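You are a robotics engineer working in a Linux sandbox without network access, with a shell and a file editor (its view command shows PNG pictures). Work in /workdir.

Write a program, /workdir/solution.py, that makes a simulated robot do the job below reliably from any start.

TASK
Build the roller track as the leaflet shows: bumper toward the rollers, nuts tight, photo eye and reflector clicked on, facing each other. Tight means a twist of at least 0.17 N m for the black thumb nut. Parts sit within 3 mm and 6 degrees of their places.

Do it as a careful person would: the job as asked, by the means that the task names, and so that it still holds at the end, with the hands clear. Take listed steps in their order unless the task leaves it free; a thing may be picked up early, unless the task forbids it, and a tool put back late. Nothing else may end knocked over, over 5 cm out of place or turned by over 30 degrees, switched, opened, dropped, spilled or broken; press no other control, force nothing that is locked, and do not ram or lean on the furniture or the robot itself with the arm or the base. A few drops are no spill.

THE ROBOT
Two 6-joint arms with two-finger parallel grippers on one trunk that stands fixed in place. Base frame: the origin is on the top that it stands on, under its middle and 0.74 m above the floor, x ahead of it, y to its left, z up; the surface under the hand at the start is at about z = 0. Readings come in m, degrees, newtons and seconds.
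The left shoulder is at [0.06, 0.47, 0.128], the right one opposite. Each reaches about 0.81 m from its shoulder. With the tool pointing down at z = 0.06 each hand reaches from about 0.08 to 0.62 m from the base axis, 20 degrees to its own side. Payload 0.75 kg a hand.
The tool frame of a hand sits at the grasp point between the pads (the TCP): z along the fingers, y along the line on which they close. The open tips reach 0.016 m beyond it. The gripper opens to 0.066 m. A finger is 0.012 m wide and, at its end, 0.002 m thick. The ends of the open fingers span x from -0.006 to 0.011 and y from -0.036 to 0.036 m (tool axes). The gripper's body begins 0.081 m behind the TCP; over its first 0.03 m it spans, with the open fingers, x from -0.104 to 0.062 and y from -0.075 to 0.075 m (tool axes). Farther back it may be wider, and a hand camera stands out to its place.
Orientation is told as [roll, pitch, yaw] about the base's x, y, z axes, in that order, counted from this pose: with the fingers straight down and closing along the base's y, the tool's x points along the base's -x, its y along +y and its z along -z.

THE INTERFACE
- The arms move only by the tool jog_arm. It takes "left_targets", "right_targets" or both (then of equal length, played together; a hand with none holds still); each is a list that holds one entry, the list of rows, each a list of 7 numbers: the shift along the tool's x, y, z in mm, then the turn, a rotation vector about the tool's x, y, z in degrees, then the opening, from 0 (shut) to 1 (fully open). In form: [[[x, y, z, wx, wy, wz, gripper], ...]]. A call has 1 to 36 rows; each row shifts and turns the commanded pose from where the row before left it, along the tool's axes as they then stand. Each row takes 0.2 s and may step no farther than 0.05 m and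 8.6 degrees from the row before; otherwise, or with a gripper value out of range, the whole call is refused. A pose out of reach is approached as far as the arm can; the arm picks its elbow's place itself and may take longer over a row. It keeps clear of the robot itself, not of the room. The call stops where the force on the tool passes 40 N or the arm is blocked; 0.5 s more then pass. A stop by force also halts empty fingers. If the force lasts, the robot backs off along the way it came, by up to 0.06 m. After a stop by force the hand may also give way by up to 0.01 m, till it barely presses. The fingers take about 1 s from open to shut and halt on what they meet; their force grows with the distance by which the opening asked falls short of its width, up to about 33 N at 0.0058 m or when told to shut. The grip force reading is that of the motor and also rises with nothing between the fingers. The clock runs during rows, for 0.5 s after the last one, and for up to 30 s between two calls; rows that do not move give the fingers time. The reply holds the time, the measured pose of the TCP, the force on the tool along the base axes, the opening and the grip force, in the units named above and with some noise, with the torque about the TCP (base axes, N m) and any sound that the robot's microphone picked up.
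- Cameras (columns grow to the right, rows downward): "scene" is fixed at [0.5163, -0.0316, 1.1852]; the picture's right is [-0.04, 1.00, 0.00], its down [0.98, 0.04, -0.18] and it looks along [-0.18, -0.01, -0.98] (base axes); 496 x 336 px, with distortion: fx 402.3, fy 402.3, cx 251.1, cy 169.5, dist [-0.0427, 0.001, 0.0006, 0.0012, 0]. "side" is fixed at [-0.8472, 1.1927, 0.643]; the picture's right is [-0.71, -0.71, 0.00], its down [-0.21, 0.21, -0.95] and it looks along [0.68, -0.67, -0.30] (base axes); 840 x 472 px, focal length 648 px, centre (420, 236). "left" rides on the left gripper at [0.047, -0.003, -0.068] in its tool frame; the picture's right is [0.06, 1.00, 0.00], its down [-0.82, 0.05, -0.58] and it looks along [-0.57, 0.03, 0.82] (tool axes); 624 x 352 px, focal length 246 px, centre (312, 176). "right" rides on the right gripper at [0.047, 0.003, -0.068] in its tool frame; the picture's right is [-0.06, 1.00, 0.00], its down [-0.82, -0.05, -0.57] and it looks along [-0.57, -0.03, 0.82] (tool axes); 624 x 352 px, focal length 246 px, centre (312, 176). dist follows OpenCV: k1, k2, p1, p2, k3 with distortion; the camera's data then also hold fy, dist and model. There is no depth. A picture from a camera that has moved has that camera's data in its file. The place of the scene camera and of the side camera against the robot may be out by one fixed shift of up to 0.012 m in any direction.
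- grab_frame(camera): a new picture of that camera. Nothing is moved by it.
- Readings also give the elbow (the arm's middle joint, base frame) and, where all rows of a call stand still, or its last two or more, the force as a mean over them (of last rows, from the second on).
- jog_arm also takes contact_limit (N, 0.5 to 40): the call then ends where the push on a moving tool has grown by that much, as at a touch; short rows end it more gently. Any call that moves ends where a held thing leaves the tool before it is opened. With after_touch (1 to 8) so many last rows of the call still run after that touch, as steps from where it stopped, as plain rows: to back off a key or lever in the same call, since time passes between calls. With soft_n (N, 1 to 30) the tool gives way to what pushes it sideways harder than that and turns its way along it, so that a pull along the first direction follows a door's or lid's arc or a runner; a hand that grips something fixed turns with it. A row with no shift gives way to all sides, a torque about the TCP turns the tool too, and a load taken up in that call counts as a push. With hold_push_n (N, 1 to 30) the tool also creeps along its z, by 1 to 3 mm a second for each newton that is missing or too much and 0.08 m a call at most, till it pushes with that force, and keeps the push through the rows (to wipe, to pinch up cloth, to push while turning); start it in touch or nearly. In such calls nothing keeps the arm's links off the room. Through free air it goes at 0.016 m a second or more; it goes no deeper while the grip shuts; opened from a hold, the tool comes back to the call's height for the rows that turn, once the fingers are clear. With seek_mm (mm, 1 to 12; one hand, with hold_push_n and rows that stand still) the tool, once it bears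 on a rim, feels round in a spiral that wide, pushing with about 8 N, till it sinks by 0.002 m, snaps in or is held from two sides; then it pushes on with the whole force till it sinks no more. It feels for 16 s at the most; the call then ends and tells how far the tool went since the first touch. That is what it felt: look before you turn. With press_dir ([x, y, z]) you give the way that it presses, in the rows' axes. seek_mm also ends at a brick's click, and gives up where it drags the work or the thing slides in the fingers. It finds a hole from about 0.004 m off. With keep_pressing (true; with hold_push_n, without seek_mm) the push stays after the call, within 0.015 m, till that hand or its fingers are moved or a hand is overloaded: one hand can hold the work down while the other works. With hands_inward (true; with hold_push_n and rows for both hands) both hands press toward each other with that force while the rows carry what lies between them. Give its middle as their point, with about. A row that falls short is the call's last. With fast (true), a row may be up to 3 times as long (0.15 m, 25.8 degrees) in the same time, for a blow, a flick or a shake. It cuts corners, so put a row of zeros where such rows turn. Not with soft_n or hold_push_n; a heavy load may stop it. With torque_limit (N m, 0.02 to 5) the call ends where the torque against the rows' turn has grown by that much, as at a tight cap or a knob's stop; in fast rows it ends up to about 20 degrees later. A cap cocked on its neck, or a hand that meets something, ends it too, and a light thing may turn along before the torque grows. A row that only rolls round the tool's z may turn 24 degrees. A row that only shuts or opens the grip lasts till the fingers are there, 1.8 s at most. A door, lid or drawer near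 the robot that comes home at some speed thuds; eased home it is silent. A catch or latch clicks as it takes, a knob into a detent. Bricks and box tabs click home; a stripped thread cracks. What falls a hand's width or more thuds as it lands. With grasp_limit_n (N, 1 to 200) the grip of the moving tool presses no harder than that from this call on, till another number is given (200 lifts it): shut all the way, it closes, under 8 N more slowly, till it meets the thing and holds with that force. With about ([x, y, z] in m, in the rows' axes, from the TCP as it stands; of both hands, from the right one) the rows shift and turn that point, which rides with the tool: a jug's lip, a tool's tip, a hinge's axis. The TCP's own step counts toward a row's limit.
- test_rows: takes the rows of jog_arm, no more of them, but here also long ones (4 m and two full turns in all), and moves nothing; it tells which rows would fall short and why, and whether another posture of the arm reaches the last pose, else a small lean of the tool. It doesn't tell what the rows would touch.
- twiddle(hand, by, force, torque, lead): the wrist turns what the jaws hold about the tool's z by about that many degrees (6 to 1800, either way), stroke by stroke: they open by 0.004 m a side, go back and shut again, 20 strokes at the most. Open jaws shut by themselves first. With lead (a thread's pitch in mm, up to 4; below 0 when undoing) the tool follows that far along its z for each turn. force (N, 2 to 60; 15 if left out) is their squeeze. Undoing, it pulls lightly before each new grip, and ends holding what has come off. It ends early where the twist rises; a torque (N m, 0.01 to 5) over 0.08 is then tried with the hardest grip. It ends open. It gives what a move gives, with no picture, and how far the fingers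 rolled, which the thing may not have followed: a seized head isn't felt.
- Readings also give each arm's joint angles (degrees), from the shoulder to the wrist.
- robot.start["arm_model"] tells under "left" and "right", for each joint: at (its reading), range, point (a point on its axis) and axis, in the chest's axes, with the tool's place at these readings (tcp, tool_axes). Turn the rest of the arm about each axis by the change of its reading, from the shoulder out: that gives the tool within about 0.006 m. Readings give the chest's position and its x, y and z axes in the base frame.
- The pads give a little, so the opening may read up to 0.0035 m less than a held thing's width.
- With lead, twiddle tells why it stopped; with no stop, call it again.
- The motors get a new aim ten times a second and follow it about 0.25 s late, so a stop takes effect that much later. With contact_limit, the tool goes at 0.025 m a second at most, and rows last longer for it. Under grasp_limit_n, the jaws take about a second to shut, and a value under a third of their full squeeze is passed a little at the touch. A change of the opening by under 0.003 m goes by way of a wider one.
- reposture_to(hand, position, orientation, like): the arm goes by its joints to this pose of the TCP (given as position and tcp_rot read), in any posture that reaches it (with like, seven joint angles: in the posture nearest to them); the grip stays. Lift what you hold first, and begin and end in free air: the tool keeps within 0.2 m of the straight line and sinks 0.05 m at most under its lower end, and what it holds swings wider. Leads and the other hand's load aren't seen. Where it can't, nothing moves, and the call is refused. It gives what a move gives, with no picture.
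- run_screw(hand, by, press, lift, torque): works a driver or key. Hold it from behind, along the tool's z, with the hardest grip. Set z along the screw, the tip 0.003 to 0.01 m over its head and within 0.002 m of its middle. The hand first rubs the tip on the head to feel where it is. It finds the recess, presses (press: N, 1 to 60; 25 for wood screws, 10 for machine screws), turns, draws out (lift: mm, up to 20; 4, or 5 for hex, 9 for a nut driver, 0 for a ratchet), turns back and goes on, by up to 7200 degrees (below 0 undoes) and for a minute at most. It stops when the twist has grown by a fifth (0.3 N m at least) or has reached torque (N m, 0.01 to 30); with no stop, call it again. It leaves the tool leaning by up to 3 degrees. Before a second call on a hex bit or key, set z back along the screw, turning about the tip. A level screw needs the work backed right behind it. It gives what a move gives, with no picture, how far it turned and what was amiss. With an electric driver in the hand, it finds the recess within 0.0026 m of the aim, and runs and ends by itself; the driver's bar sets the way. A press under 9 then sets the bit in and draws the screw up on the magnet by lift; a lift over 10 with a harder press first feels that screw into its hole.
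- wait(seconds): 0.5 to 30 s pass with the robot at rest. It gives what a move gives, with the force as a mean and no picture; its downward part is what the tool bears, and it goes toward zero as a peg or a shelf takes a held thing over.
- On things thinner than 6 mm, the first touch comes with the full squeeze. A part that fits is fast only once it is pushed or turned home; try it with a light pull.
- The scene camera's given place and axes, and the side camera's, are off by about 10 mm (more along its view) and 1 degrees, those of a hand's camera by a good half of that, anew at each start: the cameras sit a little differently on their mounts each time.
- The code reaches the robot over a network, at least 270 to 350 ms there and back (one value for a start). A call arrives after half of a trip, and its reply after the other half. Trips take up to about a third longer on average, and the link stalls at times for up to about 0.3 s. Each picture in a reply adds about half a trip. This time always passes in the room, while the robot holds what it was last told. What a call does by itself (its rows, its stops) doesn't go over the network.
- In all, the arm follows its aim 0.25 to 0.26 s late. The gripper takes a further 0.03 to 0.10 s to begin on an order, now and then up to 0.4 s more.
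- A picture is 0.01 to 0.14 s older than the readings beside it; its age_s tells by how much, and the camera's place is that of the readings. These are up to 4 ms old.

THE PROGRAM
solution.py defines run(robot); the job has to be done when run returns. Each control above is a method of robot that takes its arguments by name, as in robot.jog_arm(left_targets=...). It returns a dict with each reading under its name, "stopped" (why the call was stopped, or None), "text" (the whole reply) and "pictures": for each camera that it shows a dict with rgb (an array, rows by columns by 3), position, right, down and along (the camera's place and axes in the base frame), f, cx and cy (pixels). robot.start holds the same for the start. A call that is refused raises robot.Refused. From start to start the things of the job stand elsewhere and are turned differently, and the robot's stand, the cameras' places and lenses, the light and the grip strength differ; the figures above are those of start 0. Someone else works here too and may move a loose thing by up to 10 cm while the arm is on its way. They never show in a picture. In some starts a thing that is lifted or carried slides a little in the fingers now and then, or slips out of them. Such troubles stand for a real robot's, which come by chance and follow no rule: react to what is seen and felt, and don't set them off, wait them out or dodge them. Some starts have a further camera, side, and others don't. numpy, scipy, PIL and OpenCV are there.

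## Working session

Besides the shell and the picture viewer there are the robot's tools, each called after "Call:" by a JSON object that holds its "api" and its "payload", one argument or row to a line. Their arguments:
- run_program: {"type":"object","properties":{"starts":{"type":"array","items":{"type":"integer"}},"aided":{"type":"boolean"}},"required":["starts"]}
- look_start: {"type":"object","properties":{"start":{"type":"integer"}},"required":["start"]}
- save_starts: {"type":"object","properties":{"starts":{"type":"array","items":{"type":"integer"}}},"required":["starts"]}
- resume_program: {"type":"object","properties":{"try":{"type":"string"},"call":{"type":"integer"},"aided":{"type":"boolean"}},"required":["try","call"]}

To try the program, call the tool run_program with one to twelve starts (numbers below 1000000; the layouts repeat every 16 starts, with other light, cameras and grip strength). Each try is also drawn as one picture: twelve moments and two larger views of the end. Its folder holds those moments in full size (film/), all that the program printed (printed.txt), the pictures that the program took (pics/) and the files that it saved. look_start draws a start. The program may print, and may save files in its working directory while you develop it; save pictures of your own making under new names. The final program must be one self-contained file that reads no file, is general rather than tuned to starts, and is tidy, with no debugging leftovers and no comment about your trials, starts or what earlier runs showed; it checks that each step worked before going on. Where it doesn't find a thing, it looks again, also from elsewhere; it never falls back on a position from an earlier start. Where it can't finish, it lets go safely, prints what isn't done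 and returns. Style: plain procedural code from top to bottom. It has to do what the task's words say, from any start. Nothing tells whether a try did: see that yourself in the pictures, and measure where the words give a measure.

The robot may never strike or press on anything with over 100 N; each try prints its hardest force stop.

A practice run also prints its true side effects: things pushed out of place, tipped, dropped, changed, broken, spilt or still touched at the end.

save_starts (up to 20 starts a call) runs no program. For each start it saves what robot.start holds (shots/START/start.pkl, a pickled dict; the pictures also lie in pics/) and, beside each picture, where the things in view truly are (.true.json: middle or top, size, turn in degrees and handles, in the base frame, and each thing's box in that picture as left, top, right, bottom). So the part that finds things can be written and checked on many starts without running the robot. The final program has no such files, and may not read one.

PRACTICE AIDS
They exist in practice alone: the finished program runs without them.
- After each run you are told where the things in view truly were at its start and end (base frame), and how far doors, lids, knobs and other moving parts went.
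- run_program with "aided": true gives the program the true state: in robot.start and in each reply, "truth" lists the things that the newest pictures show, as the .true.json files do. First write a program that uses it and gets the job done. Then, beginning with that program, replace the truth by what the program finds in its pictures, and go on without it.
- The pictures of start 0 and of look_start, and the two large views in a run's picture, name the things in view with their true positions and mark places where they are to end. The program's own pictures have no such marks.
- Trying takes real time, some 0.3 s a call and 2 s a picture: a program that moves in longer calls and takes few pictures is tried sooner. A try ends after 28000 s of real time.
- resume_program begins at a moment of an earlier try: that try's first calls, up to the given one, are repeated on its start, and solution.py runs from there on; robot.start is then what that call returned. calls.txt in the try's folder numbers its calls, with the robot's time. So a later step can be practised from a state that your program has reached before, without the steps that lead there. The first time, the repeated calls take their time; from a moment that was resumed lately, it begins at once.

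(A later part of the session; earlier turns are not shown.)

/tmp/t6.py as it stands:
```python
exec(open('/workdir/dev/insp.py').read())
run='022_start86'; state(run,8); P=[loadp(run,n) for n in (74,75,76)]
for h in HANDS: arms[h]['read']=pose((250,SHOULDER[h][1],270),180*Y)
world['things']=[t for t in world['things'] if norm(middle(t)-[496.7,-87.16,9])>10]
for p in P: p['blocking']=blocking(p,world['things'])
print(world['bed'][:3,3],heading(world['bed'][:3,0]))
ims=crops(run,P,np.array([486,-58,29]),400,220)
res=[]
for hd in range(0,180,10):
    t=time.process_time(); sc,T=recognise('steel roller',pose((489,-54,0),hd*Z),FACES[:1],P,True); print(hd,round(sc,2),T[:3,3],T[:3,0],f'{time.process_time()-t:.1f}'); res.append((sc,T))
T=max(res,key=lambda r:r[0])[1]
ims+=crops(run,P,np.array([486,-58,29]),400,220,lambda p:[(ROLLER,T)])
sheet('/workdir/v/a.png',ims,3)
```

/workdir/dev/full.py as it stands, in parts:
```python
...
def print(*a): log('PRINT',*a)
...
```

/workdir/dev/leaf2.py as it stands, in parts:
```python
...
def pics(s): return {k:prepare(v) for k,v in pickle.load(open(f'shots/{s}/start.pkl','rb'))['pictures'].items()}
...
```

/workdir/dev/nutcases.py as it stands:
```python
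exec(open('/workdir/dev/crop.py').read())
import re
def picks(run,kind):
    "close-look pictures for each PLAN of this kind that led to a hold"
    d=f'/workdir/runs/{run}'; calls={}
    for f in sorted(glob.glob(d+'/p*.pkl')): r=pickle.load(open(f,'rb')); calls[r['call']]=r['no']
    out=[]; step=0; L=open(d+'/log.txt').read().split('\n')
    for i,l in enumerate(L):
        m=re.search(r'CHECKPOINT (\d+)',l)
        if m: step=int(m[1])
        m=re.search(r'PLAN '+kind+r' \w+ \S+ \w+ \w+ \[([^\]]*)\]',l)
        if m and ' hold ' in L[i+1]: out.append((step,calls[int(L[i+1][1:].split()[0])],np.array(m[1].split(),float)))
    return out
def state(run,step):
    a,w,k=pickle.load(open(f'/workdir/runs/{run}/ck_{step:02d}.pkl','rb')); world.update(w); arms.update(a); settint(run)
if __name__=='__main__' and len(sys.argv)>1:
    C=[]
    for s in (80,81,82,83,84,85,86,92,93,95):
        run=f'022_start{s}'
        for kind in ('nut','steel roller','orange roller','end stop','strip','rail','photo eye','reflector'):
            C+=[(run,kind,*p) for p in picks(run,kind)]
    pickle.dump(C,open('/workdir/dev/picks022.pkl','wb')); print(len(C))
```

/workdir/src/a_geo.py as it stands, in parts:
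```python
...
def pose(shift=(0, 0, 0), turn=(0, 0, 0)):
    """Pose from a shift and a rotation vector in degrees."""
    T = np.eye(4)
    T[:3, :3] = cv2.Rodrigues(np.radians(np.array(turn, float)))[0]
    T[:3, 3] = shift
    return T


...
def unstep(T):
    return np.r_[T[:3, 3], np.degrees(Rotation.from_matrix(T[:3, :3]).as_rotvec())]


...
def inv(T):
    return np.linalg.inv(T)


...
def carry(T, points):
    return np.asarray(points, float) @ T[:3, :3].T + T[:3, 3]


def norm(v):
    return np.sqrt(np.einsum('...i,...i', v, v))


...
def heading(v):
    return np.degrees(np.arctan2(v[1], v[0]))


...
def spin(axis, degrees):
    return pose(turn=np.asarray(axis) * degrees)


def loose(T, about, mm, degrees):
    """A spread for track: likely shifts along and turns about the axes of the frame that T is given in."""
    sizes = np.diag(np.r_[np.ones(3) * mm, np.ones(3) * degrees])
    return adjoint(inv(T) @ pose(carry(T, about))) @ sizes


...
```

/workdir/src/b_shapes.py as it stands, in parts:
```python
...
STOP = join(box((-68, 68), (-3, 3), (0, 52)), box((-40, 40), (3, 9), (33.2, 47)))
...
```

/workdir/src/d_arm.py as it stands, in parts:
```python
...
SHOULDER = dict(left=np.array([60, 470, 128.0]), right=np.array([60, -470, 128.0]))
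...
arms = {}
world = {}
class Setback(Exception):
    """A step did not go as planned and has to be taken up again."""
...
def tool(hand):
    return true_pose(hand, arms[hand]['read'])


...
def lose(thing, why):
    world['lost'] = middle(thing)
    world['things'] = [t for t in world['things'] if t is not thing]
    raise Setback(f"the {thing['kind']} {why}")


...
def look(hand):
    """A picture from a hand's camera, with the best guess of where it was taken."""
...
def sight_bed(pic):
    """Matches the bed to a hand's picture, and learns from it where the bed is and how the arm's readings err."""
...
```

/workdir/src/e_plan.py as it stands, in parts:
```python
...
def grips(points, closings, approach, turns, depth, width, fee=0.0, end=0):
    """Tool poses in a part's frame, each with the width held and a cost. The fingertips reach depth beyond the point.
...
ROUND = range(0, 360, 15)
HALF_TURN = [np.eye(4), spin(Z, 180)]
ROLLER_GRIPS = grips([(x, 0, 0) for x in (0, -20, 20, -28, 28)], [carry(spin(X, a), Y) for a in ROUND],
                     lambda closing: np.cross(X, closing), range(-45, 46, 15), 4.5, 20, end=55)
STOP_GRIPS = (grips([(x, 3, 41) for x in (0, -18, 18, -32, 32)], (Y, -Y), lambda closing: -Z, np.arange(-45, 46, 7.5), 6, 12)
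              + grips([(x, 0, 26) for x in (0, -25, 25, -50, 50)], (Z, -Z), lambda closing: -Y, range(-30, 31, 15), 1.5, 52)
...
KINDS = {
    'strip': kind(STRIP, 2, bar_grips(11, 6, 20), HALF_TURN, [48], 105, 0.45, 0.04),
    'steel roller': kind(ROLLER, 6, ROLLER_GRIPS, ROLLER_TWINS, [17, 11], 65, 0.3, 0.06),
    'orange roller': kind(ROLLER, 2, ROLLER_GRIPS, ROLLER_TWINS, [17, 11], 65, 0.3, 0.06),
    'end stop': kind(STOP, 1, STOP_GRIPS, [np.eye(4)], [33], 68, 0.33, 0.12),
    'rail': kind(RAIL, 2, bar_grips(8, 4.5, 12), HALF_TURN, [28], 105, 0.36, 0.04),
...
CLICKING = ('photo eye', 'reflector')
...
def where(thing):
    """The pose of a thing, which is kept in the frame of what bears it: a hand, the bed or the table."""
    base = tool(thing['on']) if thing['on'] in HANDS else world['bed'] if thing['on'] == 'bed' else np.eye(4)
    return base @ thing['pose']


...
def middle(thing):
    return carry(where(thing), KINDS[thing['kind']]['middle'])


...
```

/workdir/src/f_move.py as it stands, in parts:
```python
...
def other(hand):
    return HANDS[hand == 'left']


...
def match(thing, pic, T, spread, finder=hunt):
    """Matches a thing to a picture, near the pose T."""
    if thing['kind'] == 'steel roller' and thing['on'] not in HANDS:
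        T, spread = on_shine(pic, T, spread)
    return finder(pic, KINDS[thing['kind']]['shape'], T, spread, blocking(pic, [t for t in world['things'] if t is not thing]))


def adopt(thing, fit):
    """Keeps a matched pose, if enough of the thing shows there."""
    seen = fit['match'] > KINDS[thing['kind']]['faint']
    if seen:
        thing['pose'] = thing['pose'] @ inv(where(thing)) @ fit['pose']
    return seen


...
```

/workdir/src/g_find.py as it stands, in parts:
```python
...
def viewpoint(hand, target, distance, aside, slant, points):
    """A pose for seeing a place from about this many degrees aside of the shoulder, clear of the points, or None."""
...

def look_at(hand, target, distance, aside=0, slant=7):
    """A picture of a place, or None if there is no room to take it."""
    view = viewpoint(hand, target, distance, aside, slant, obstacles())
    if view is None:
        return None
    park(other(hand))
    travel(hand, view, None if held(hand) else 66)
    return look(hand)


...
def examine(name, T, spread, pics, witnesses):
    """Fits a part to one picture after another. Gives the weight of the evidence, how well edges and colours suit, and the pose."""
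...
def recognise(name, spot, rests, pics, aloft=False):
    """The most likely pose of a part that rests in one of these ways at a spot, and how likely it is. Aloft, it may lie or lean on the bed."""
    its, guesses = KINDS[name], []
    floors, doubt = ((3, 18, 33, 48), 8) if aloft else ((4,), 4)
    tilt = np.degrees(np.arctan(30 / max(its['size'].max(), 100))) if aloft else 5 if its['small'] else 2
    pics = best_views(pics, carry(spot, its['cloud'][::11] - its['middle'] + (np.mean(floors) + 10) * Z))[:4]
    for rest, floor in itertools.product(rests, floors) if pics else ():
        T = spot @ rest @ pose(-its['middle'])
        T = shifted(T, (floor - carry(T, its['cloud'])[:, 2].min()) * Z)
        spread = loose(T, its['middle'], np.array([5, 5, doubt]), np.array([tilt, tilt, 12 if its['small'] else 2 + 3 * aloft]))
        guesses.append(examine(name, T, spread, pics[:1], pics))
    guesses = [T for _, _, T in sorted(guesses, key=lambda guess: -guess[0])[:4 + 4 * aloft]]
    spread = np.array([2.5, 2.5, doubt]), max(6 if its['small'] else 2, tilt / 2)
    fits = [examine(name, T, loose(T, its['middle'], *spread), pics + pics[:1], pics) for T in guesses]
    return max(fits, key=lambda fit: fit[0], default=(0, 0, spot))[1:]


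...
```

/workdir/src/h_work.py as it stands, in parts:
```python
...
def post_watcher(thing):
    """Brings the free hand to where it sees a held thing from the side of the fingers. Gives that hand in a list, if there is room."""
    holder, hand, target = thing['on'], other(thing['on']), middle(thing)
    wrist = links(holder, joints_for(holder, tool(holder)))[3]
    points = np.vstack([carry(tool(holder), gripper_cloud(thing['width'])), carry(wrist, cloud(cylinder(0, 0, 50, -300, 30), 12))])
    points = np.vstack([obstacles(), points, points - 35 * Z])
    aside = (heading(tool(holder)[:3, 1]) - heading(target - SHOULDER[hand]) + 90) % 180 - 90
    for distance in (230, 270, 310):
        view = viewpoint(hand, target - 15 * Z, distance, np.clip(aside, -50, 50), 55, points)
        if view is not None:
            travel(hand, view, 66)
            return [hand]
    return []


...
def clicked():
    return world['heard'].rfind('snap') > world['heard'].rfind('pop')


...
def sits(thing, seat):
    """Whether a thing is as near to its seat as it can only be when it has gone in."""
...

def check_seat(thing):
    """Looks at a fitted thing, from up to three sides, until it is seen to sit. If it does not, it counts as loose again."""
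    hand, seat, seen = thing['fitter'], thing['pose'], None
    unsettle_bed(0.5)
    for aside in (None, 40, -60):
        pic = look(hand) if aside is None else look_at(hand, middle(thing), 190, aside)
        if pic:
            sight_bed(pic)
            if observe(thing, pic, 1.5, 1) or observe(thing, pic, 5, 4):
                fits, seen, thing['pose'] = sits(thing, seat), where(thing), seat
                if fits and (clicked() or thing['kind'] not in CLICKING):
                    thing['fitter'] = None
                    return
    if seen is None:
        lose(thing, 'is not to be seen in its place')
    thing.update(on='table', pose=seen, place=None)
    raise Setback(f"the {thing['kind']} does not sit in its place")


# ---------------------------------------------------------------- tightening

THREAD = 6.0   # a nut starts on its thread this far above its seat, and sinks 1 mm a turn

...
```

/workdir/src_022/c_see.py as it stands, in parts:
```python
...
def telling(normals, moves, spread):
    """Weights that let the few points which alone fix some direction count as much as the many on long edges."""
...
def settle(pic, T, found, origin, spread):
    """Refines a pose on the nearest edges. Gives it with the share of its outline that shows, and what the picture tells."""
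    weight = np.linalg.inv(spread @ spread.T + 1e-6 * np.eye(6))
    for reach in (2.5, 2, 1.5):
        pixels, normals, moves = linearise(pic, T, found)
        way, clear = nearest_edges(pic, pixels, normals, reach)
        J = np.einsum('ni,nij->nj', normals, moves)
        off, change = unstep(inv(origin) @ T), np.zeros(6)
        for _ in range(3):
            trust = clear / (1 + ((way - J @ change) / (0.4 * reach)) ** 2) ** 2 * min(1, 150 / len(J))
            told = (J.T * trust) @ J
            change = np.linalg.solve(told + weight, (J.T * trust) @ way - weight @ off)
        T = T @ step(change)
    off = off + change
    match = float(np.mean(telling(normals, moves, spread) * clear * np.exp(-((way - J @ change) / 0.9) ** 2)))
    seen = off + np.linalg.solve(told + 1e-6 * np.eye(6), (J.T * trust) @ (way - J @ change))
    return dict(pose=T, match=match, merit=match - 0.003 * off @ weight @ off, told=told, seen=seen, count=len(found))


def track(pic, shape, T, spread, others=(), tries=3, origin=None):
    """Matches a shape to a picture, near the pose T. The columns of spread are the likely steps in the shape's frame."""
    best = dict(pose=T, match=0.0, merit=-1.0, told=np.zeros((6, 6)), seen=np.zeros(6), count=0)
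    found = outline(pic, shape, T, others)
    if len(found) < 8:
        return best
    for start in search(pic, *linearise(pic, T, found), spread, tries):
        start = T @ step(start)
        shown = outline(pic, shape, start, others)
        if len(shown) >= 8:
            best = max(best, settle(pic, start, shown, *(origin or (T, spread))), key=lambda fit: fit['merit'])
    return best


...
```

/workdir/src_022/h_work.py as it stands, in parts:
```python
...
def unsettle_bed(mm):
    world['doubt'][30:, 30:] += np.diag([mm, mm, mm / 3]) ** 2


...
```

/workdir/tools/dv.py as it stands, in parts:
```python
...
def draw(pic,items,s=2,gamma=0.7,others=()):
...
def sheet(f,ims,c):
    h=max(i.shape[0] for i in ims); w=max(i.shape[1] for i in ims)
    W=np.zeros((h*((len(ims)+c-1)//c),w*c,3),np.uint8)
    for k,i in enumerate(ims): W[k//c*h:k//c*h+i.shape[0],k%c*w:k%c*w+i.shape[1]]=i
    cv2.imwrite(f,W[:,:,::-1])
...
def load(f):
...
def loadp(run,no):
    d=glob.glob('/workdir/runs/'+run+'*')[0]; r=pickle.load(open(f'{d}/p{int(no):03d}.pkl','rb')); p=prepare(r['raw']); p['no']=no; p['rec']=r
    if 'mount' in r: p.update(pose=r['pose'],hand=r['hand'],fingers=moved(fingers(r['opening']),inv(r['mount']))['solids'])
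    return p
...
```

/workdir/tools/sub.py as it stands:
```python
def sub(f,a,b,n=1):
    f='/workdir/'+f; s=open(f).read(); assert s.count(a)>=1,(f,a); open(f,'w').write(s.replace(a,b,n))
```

View /workdir/v/a.png

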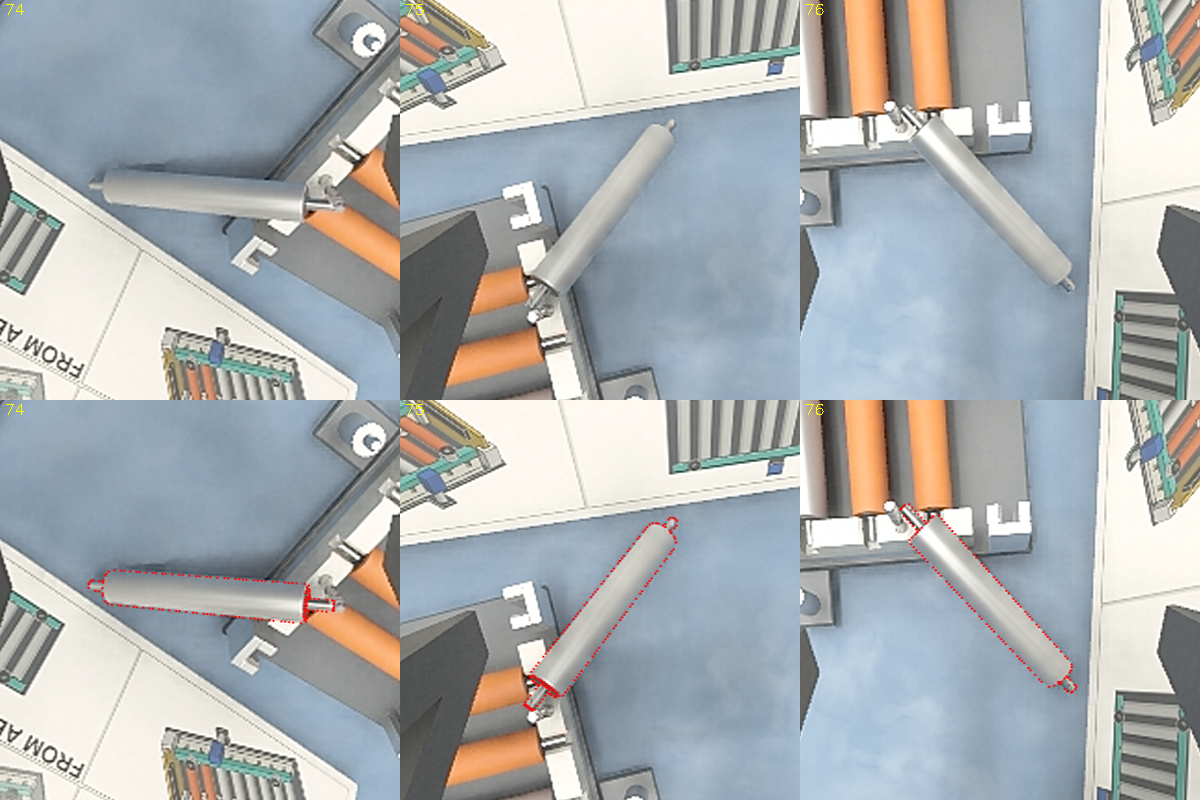

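```bash
cd /workdir && cat > /tmp/ed9.py <<'EOF'
exec(open('tools/sub.py').read())
sub('src/g_find.py','''    guesses = [T for _, _, T in sorted(guesses, key=lambda guess: -guess[0])[:4 + 4 * aloft]]
    spread = np.array([2.5, 2.5, doubt]), max(6 if its['small'] else 2, tilt / 2)
    fits = [examine(name, T, loose(T, its['middle'], *spread), pics + pics[:1], pics) for T in guesses]
    return max(fits, key=lambda fit: fit[0], default=(0, 0, spot))[1:]
''','''    for keep, high, degrees in ((8, 8, tilt / 2), (3, 4, 3), (3, 2, 2)) if aloft else ((4, 4, 6 if its['small'] else 2),):
        guesses = sorted(guesses, key=lambda guess: -guess[0])[:keep]
        guesses += [examine(name, T, loose(T, its['middle'], np.array([2.5, 2.5, high]), degrees), pics + pics[:1], pics) for _, _, T in guesses]
        guesses = guesses[len(guesses) // 2:]
    return max(guesses, key=lambda guess: guess[0], default=(0, 0, spot))[1:]
''')
sub('src/g_find.py','''        guesses = sorted(guesses, key=lambda guess: -guess[0])[:keep]
        guesses += [examine(name, T, loose(T, its['middle'], np.array([2.5, 2.5, high]), degrees), pics + pics[:1], pics) for _, _, T in guesses]
        guesses = guesses[len(guesses) // 2:]
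''','''        best = [T for _, _, T in sorted(guesses, key=lambda guess: -guess[0])[:keep]]
        guesses = [examine(name, T, loose(T, its['middle'], np.array([2.5, 2.5, high]), degrees), pics + pics[:1], pics) for T in best]
''')
sub('src/e_plan.py','''ROLLER_GRIPS = grips([(x, 0, 0) for x in (0, -20, 20, -28, 28)], [carry(spin(X, a), Y) for a in ROUND],
                     lambda closing: np.cross(X, closing), range(-45, 46, 15), 4.5, 20, end=55)
''','''RADII = [carry(spin(X, a), Y) for a in ROUND]
ROLLER_GRIPS = (grips([(x, 0, 0) for x in (0, -20, 20, -28, 28)], RADII, lambda closing: np.cross(X, closing), range(-45, 46, 15), 4.5, 20, end=55)
                + grips([(x, 0, 0) for x in (0, -20, 20)], RADII, lambda closing: np.cross(X, closing), (0,), 1.8, 20, 2.5, 55))
''')
s=open('src/h_work.py').read()
a=s.index('def check_seat'); b=s.index('# ---------------------------------------------------------------- tightening')
s=s[:a]+'''def check_seat(thing):
    """Looks at a fitted thing, from up to three sides, until it is seen to sit. If it does not, it counts as loose again."""
    hand, seat, seen, its = thing['fitter'], thing['pose'], None, KINDS[thing['kind']]
    bar, across = thing['kind'] in ('strip', 'rail', 'end stop'), aside_for(hand, middle(thing), where(thing)[:3, 1])
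    unsettle_bed(0.5)
    for aside in (across, across + 40, across - 40) if bar else (None, 40, -60):
        pic = look(hand) if aside is None else look_at(hand, middle(thing), 230 if bar else 190, aside, 40 if bar else 7)
        if pic:
            sight_bed(pic)
            near, far = (match(thing, pic, where(thing), loose(where(thing), its['middle'], *spread)) for spread in ((1.5, 1), (6, 4)))
            if adopt(thing, far if far['match'] > max(near['match'] + its['margin'], its['faint']) or near['match'] < its['faint'] else near):
                fits, seen, thing['pose'] = sits(thing, seat), where(thing), seat
                if fits and (clicked() or thing['kind'] not in CLICKING):
                    thing['fitter'] = None
                    return
    if seen is None:
        lose(thing, 'is not to be seen in its place')
    thing.update(on='table', pose=seen, place=None)
    raise Setback(f"the {thing['kind']} does not sit in its place")


'''+s[b:]
s=s.replace("far if far['match'] > max(near['match'] + its['margin'], its['faint']) or near['match'] < its['faint'] else near","near if near['match'] > max(far['match'] - its['margin'], its['faint']) else far")
s=s.replace('''    aside = (heading(tool(holder)[:3, 1]) - heading(target - SHOULDER[hand]) + 90) % 180 - 90
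    for distance in (230, 270, 310):
        view = viewpoint(hand, target - 15 * Z, distance, np.clip(aside, -50, 50), 55, points)
''','''    for distance in (230, 270, 310):
        view = viewpoint(hand, target - 15 * Z, distance, aside_for(hand, target, tool(holder)[:3, 1]), 55, points)
''')
open('src/h_work.py','w').write(s)
sub('src/g_find.py','''def look_at(''','''def aside_for(hand, target, line):
    """How far aside of its shoulder a hand should stand to see a place more or less along a line."""
    return np.clip((heading(line) - heading(target - SHOULDER[hand]) + 90) % 180 - 90, -50, 50)


def look_at(''')
EOF
python /tmp/ed9.py; python /tmp/t6.py | tail -9; sed -n '/===== fit the end stop/,/CHECKPOINT/p' runs/022_start84/log.txt | cut -c1-200
```

```text
90 0.07 [488.86 -54.    58.  ] [0. 1. 0.] 0.4
100 0.28 [482.8  -60.77  29.64] [-0.7   0.64  0.32] 0.4
110 0.27 [483.71 -62.49  33.  ] [-0.7   0.66  0.27] 0.4
120 0.27 [484.17 -63.04  33.97] [-0.71  0.68  0.21] 0.4
130 0.32 [484.19 -64.35  34.56] [-0.69  0.69  0.22] 0.4
140 0.35 [482.64 -62.29  30.91] [-0.68  0.66  0.31] 0.4
150 0.32 [484.14 -64.07  33.59] [-0.69  0.69  0.21] 0.4
160 0.31 [484.21 -64.4   34.81] [-0.7   0.69  0.21] 0.4
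170 0.08 [488.97 -54.14  58.  ] [-0.98  0.17  0.  ] 0.5
[336 734s] ===== fit the end stop cpu 57
[336 734s] PLAN end stop left 3.3719928470255156 True False [389.59 156.12  31.77] lean 30.347186318046322 x -39.77128129209966
[340 748s] hold 0.0 28 pegs 0 TRUE-est [ -1.  -19.8   0.2] yaw -1 tilt 0
[342 752s]   hold_at 1 [-1.2 -0.7 -0.7]
[343 753s] at grip [-0.62  0.64 -0.01 -0.1  -0.07 -0.02]
[344 755s] closed 11.1 12
[354 786s]   hold_at 1 [-0.2 -0.7 -0.3]
[355 788s] at grip [-0.22  0.53  0.74  0.12 -0.2   0.02]
[356 789s] closed 5.0 12
[360 800s] PRINT fit the end stop: the other hand did not get the end stop
[360 800s] PLAN end stop left 2.684444444445327 True False [292.5   -0.02 146.25] lean 29.493301714781907 x -39.77128129209966
[367 812s]   hold_at 1 [ 0.3 -1.4 -1.5]
[368 814s] at grip [-0.46  1.7   0.57 -0.04 -0.12  0.16]
[369 816s] closed 5.0 12
[373 826s] PRINT fit the end stop: the other hand did not get the end stop
[380 852s] PRINT fit the end stop: the end stop has to be looked at and taken anew
[388 876s]   stock end stop 0.58 0.12 0.03
[388 876s]   stock photo eye 0.03
[388 876s] PLAN end stop left 3.3676050094136816 True False [367.19 156.37  32.18] lean 29.85521417679588 x -39.77128129209966
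[390 883s] hold 0.0 28 pegs 0 TRUE-est [-0.8 -0.4 -0. ] yaw 0 tilt 0
[391 886s]   hold_at 0 [-0.5 -1.3 -1.7]
[392 887s] at grip [ 0.18 -0.35 -0.61 -0.02 -0.09 -0.16]
[393 889s] closed 10.9 12
[402 919s]   hold_at 0 [ 0.1  0.6 -0.5]
[403 920s] at grip [-0.99  1.03  0.41  0.14 -0.33 -0.02]
[404 922s] closed 11.1 12
[408 932s] place 0.13313156858143974 28 lean 29.97729287195016 TRUE-est [-0.7 -0.1 -2.3] yaw -90 tilt 4
[410 937s]   p120 BED m0.45 n640 [ 0.93 -0.91  0.1  -0.02  0.    0.24] sd [0.4 0.4 0.8 0.7 0.3 0.2] 0.0s
[413 945s]   p121 BED m0.38 n299 [-1.25  0.06 -0.12  0.04  0.02  0.04] sd [0.2 0.4 0.8 0.7 0.5 0.2] 0.0s
[414 945s]   p122 BED m0.48 n785 [ 0.6   0.59  0.57  0.03 -0.13  0.06] sd [0.4 0.3 0.6 0.4 0.3 0.2] 0.0s
[417 950s]   hold_at 3 [ 0.2  0.3 -0.8]
[417 950s] hover ['right', 'left'] [-0.08  0.19 36.14 -0.27  0.19 36.23] TRUE-est [-0.2 -0.1  0.4] yaw 0 tilt 1
[419 951s]   p123 BED m0.39 n224 [-0.23  0.06 -0.09  0.04  0.   -0.01] sd [0.2 0.4 1.1 0.6 0.6 0.2] 0.0s
[420 951s]   p124 BED m0.49 n723 [-0.07  0.03  0.11 -0.02 -0.01 -0.  ] sd [0.3 0.3 0.6 0.4 0.2 0.2] 0.0s
[420 951s] down 33 [ 2.6   0.29 24.68  1.41  0.28 26.05] TRUE-est [-1.7  0.1  1.3] yaw 0 tilt 1
[421 955s] seated 2 [ 1.81  0.38  0.15  1.08  0.38 -0.18] [ 1.6 -1.3 10.6] TRUE-est [-1.8 -0.3  0.6] yaw 0 tilt 0
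[425 963s]   p125 BED m0.59 n458 [ 0.39  0.96 -0.48  0.05 -0.03 -0.24] sd [0.2 0.3 0.8 0.7 0.3 0.1] 0.0s
[425 963s] result [ 0.23 -0.27  0.59 -0.08 -0.27  0.41] [0.55 0.07 0.13] TRUE-est [-0.7  0.8  0.1] yaw 0 tilt 0
[425 963s] CHECKPOINT 12
```

```bash
cd /workdir && cat > /tmp/t7.py <<'EOF'
exec(open('/workdir/dev/insp.py').read())
run='022_start84'; state(run,11); p=loadp(run,108)
arms['right']['read']=pose((250,-470,270),180*Y)
th=[t for t in world['things'] if t['kind']=='end stop'][0]; T=where(th); print(middle(th),T[:3,0])
for x in range(-30,31,5):
    f=match(th,p,T@pose(x*X),np.diag([2.5,4,2,1,1,1]),track); print(x,round(f['match'],2),f['count'],unstep(inv(T)@f['pose']))
s=1 if T[0,0]<0 else -1
sheet('/workdir/v/a.png',[draw(p,[(STOP,T)],1.2),draw(p,[(STOP,match(th,p,T@pose(s*20*X),np.diag([2.5,4,2,1,1,1]),track)['pose'])],1.2)],2)
EOF
python /tmp/t7.py
```

```text
[389.59 156.12  31.77] [ 1.   -0.01  0.01]
-30 0.57 266 [-30.23  -1.71   0.03  -0.22   0.06  -0.24]
-25 0.65 264 [-22.93  -1.71  -0.45  -0.16   0.2   -0.23]
-20 0.73 233 [-20.52  -1.72   0.18  -0.2   -0.01  -0.21]
-15 0.69 228 [-14.81  -1.58   0.28  -0.04   0.1   -0.24]
-10 0.69 213 [-10.06  -1.76  -0.06  -0.18   0.03  -0.22]
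-5 0.68 203 [-5.   -1.79 -0.1  -0.18  0.03 -0.24]
0 0.69 212 [-0.01 -2.23 -0.34 -0.63  0.01 -0.23]
5 0.66 216 [ 4.95 -2.28 -0.39 -0.65 -0.01 -0.22]
10 0.69 179 [10.11 -1.97 -0.35 -0.28  0.01 -0.24]
15 0.69 179 [15.01 -2.01 -0.46 -0.3  -0.02 -0.24]
20 0.68 174 [19.99 -2.07 -0.59 -0.34 -0.04 -0.24]
25 0.68 159 [25.1  -2.08 -0.53 -0.32 -0.02 -0.24]
30 0.67 150 [30.05 -2.12 -0.58 -0.35 -0.03 -0.23]
```

View /workdir/v/a.png

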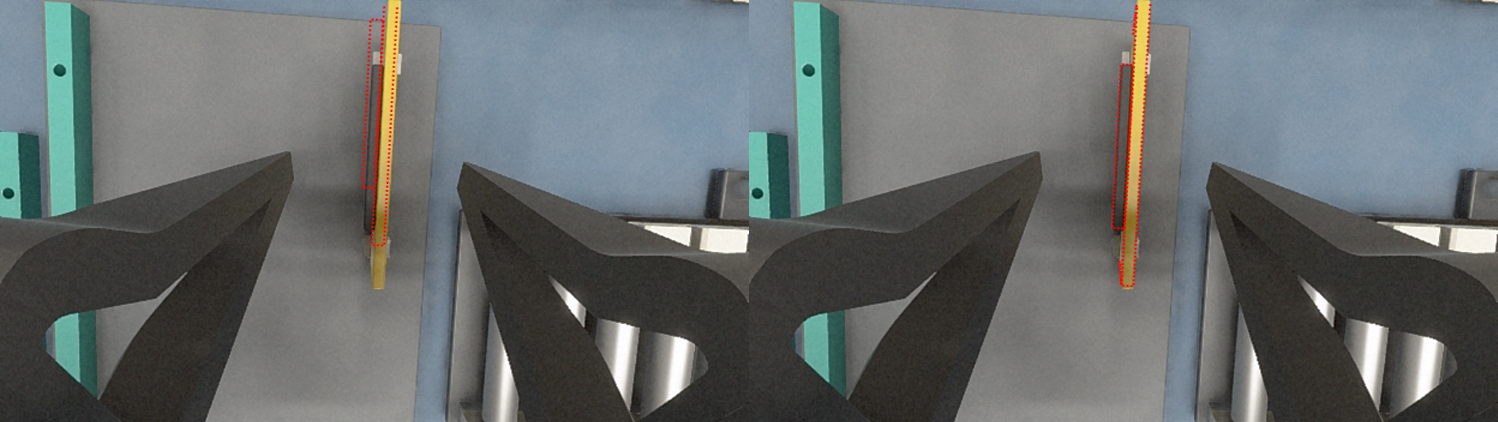

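```bash
cd /workdir && cat > /tmp/ed10.py <<'EOF'
exec(open('tools/sub.py').read())
sub('src/c_see.py','''    match = float(np.mean(telling(normals, moves, spread) * clear * np.exp(-((way - J @ change) / 0.9) ** 2)))
''','''    shows = clear * np.exp(-((way - J @ change) / 0.9) ** 2)
    match, across = float(np.mean(telling(normals, moves, spread) * shows)), (J[:, 0] / norm(moves[..., :3]).max(1)) ** 2
''')
sub('src/c_see.py',"told=told, seen=seen, count=len(found))","told=told, seen=seen, count=len(found),\n                ends=(across @ shows + 1) / (across.sum() + 4))")
sub('src/c_see.py',"seen=np.zeros(6), count=0)","seen=np.zeros(6), count=0, ends=0.0)")
sub('src/c_see.py','''Gives it with the share of its outline that shows, and what the picture tells."""''','''Gives it with the share that shows of its outline and of the edges across its length, and what the picture tells."""''')
EOF
python /tmp/ed10.py; cat > /tmp/t8.py <<'EOF'
exec(open('/workdir/dev/insp.py').read())
C=pickle.load(open('/workdir/dev/picks022.pkl','rb')); R=[]
for run,kind,stp,no,m in C:
    if KINDS[kind]['small'] or stp==0: continue
    state(run,stp); p=loadp(run,no); h=other(p['hand']); arms[h]['read']=pose((250,SHOULDER[h][1],270),180*Y)
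    c=[t for t in world['things'] if t['kind']==kind and t['on']=='table' and norm(middle(t)-m)<4]
    if not c: continue
    th=c[0]; T=where(th); its=KINDS[kind]
    best=match(th,p,T,loose(T,its['middle'],4,2))
    fits=[match(th,p,T@pose(side*x*X),np.diag([7,4,2,1,1,1]),track) for x in np.arange(17.5,.4*its['size'][0],17.5) for side in(-1,1)]
    fits=[f for f in fits if abs(unstep(inv(best['pose'])@f['pose'])[0])>6 and f['count']>.7*best['count']]
    R.append((run[-2:],kind,no,best['match'],best['ends'],[(f['match'],f['ends'],unstep(inv(best['pose'])@f['pose'])[0]) for f in fits]))
pickle.dump(R,open('/tmp/R8.pkl','wb'))
for k in KINDS:
    r=[x for x in R if x[1]==k and x[5]]
    if not r: continue
    print(k,len(r),'ends pct',np.percentile([x[4] for x in r],[0,10,50]))
    for w in (0,.3,.6):
        d=np.array([max(f[0]+w*f[1] for f in x[5])-x[3]-w*x[4] for x in r]); o=np.argsort(-d)[:4]
        print('   w',w,'rival-best',np.percentile(d,[10,50,75]),[(r[i][0],r[i][2],round(float(d[i]),2)) for i in o])
EOF
python /tmp/t8.py
```

```text
strip 10 ends pct [0.5  0.59 0.64]
   w 0 rival-best [-0.05 -0.04 -0.03] [('95', 35, -0.01), ('86', 34, -0.01), ('85', 39, -0.03), ('92', 36, -0.04)]
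   w 0.3 rival-best [-0.07 -0.06 -0.04] [('86', 34, -0.02), ('95', 35, -0.02), ('85', 39, -0.04), ('92', 36, -0.05)]
   w 0.6 rival-best [-0.08 -0.07 -0.05] [('86', 34, -0.02), ('95', 35, -0.03), ('85', 39, -0.05), ('92', 36, -0.06)]
steel roller 61 ends pct [0.02 0.37 0.46]
   w 0 rival-best [-0.36 -0.26 -0.19] [('83', 39, 0.28), ('86', 89, 0.18), ('84', 39, 0.12), ('86', 73, -0.02)]
   w 0.3 rival-best [-0.47 -0.37 -0.29] [('83', 39, 0.35), ('86', 89, 0.28), ('84', 39, 0.18), ('85', 50, 0.02)]
   w 0.6 rival-best [-0.59 -0.48 -0.37] [('83', 39, 0.42), ('86', 89, 0.37), ('84', 39, 0.25), ('85', 50, 0.06)]
orange roller 21 ends pct [0.42 0.45 0.51]
   w 0 rival-best [-0.39 -0.34 -0.3 ] [('84', 102, -0.13), ('84', 96, -0.14), ('85', 86, -0.15), ('95', 84, -0.21)]
   w 0.3 rival-best [-0.54 -0.46 -0.42] [('84', 102, -0.12), ('84', 96, -0.12), ('85', 86, -0.26), ('95', 84, -0.32)]
   w 0.6 rival-best [-0.68 -0.6  -0.54] [('84', 102, -0.1), ('84', 96, -0.11), ('85', 86, -0.37), ('95', 84, -0.44)]
end stop 10 ends pct [0.16 0.32 0.41]
   w 0 rival-best [-0.2  -0.15 -0.12] [('84', 108, 0.04), ('95', 90, -0.06), ('86', 124, -0.12), ('92', 94, -0.13)]
   w 0.3 rival-best [-0.29 -0.23 -0.19] [('84', 108, 0.07), ('95', 90, -0.17), ('86', 124, -0.19), ('82', 87, -0.21)]
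   w 0.6 rival-best [-0.39 -0.29 -0.26] [('84', 108, 0.1), ('81', 87, -0.26), ('86', 124, -0.26), ('82', 87, -0.26)]
rail 20 ends pct [0.46 0.55 0.62]
   w 0 rival-best [-0.18 -0.16 -0.14] [('80', 96, -0.03), ('85', 113, -0.06), ('83', 101, -0.12), ('84', 126, -0.12)]
   w 0.3 rival-best [-0.34 -0.29 -0.27] [('85', 113, -0.1), ('80', 96, -0.16), ('85', 108, -0.25), ('84', 126, -0.26)]
   w 0.6 rival-best [-0.48 -0.41 -0.4 ] [('85', 113, -0.13), ('80', 96, -0.29), ('85', 108, -0.36), ('82', 101, -0.37)]
```

```bash
cd /workdir && ls && wc -l src/*.py dev/*.py tools/*.py
```

```text
dev
pics
runs
shots
solution.py
src
src_021
src_022
start0
tools
v
   169 src/a_geo.py
    59 src/b_shapes.py
   229 src/c_see.py
   255 src/d_arm.py
   278 src/e_plan.py
   118 src/f_move.py
   502 src/g_find.py
   474 src/h_work.py
    14 dev/alias.py
    25 dev/bed.py
    22 dev/close.py
     8 dev/crop.py
     7 dev/det.py
    43 dev/e1.py
    10 dev/e10.py
    28 dev/e11.py
    28 dev/e12.py
    30 dev/e13.py
    16 dev/e14.py
    16 dev/e2.py
    16 dev/e3.py
    17 dev/e4.py
    16 dev/e5.py
    33 dev/e6.py
    17 dev/e7.py
    13 dev/e8.py
    28 dev/e9.py
    45 dev/fing.py
    27 dev/fric.py
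    40 dev/fric2.py
    16 dev/full.py
    81 dev/hook.py
    17 dev/inhand.py
    25 dev/insp.py
    24 dev/kin.py
    25 dev/kin2.py
    33 dev/kin3.py
    17 dev/leaf.py
    14 dev/leaf2.py
    54 dev/mock.py
    23 dev/mos.py
    22 dev/nutcases.py
    18 dev/nutfit.py
    48 dev/parts.py
    12 dev/peg.py
    20 dev/plan1.py
     5 dev/plan2.py
    13 dev/pv.py
    20 dev/rolfit.py
    15 dev/rolvar.py
    13 dev/small.py
    28 dev/start.py
    15 dev/stopfit.py
    18 dev/sv.py
     8 dev/tmp.py
     9 dev/tru.py
    49 dev/x0.py
     6 tools/calls.py
    84 tools/dv.py
    12 tools/grid.py
     5 tools/mk.py
    11 tools/plot.py
    10 tools/sheet.py
    15 tools/show.py
    14 tools/smoke.py
     2 tools/sub.py
     8 tools/tr.py
     6 tools/up.py
  3398 total
```

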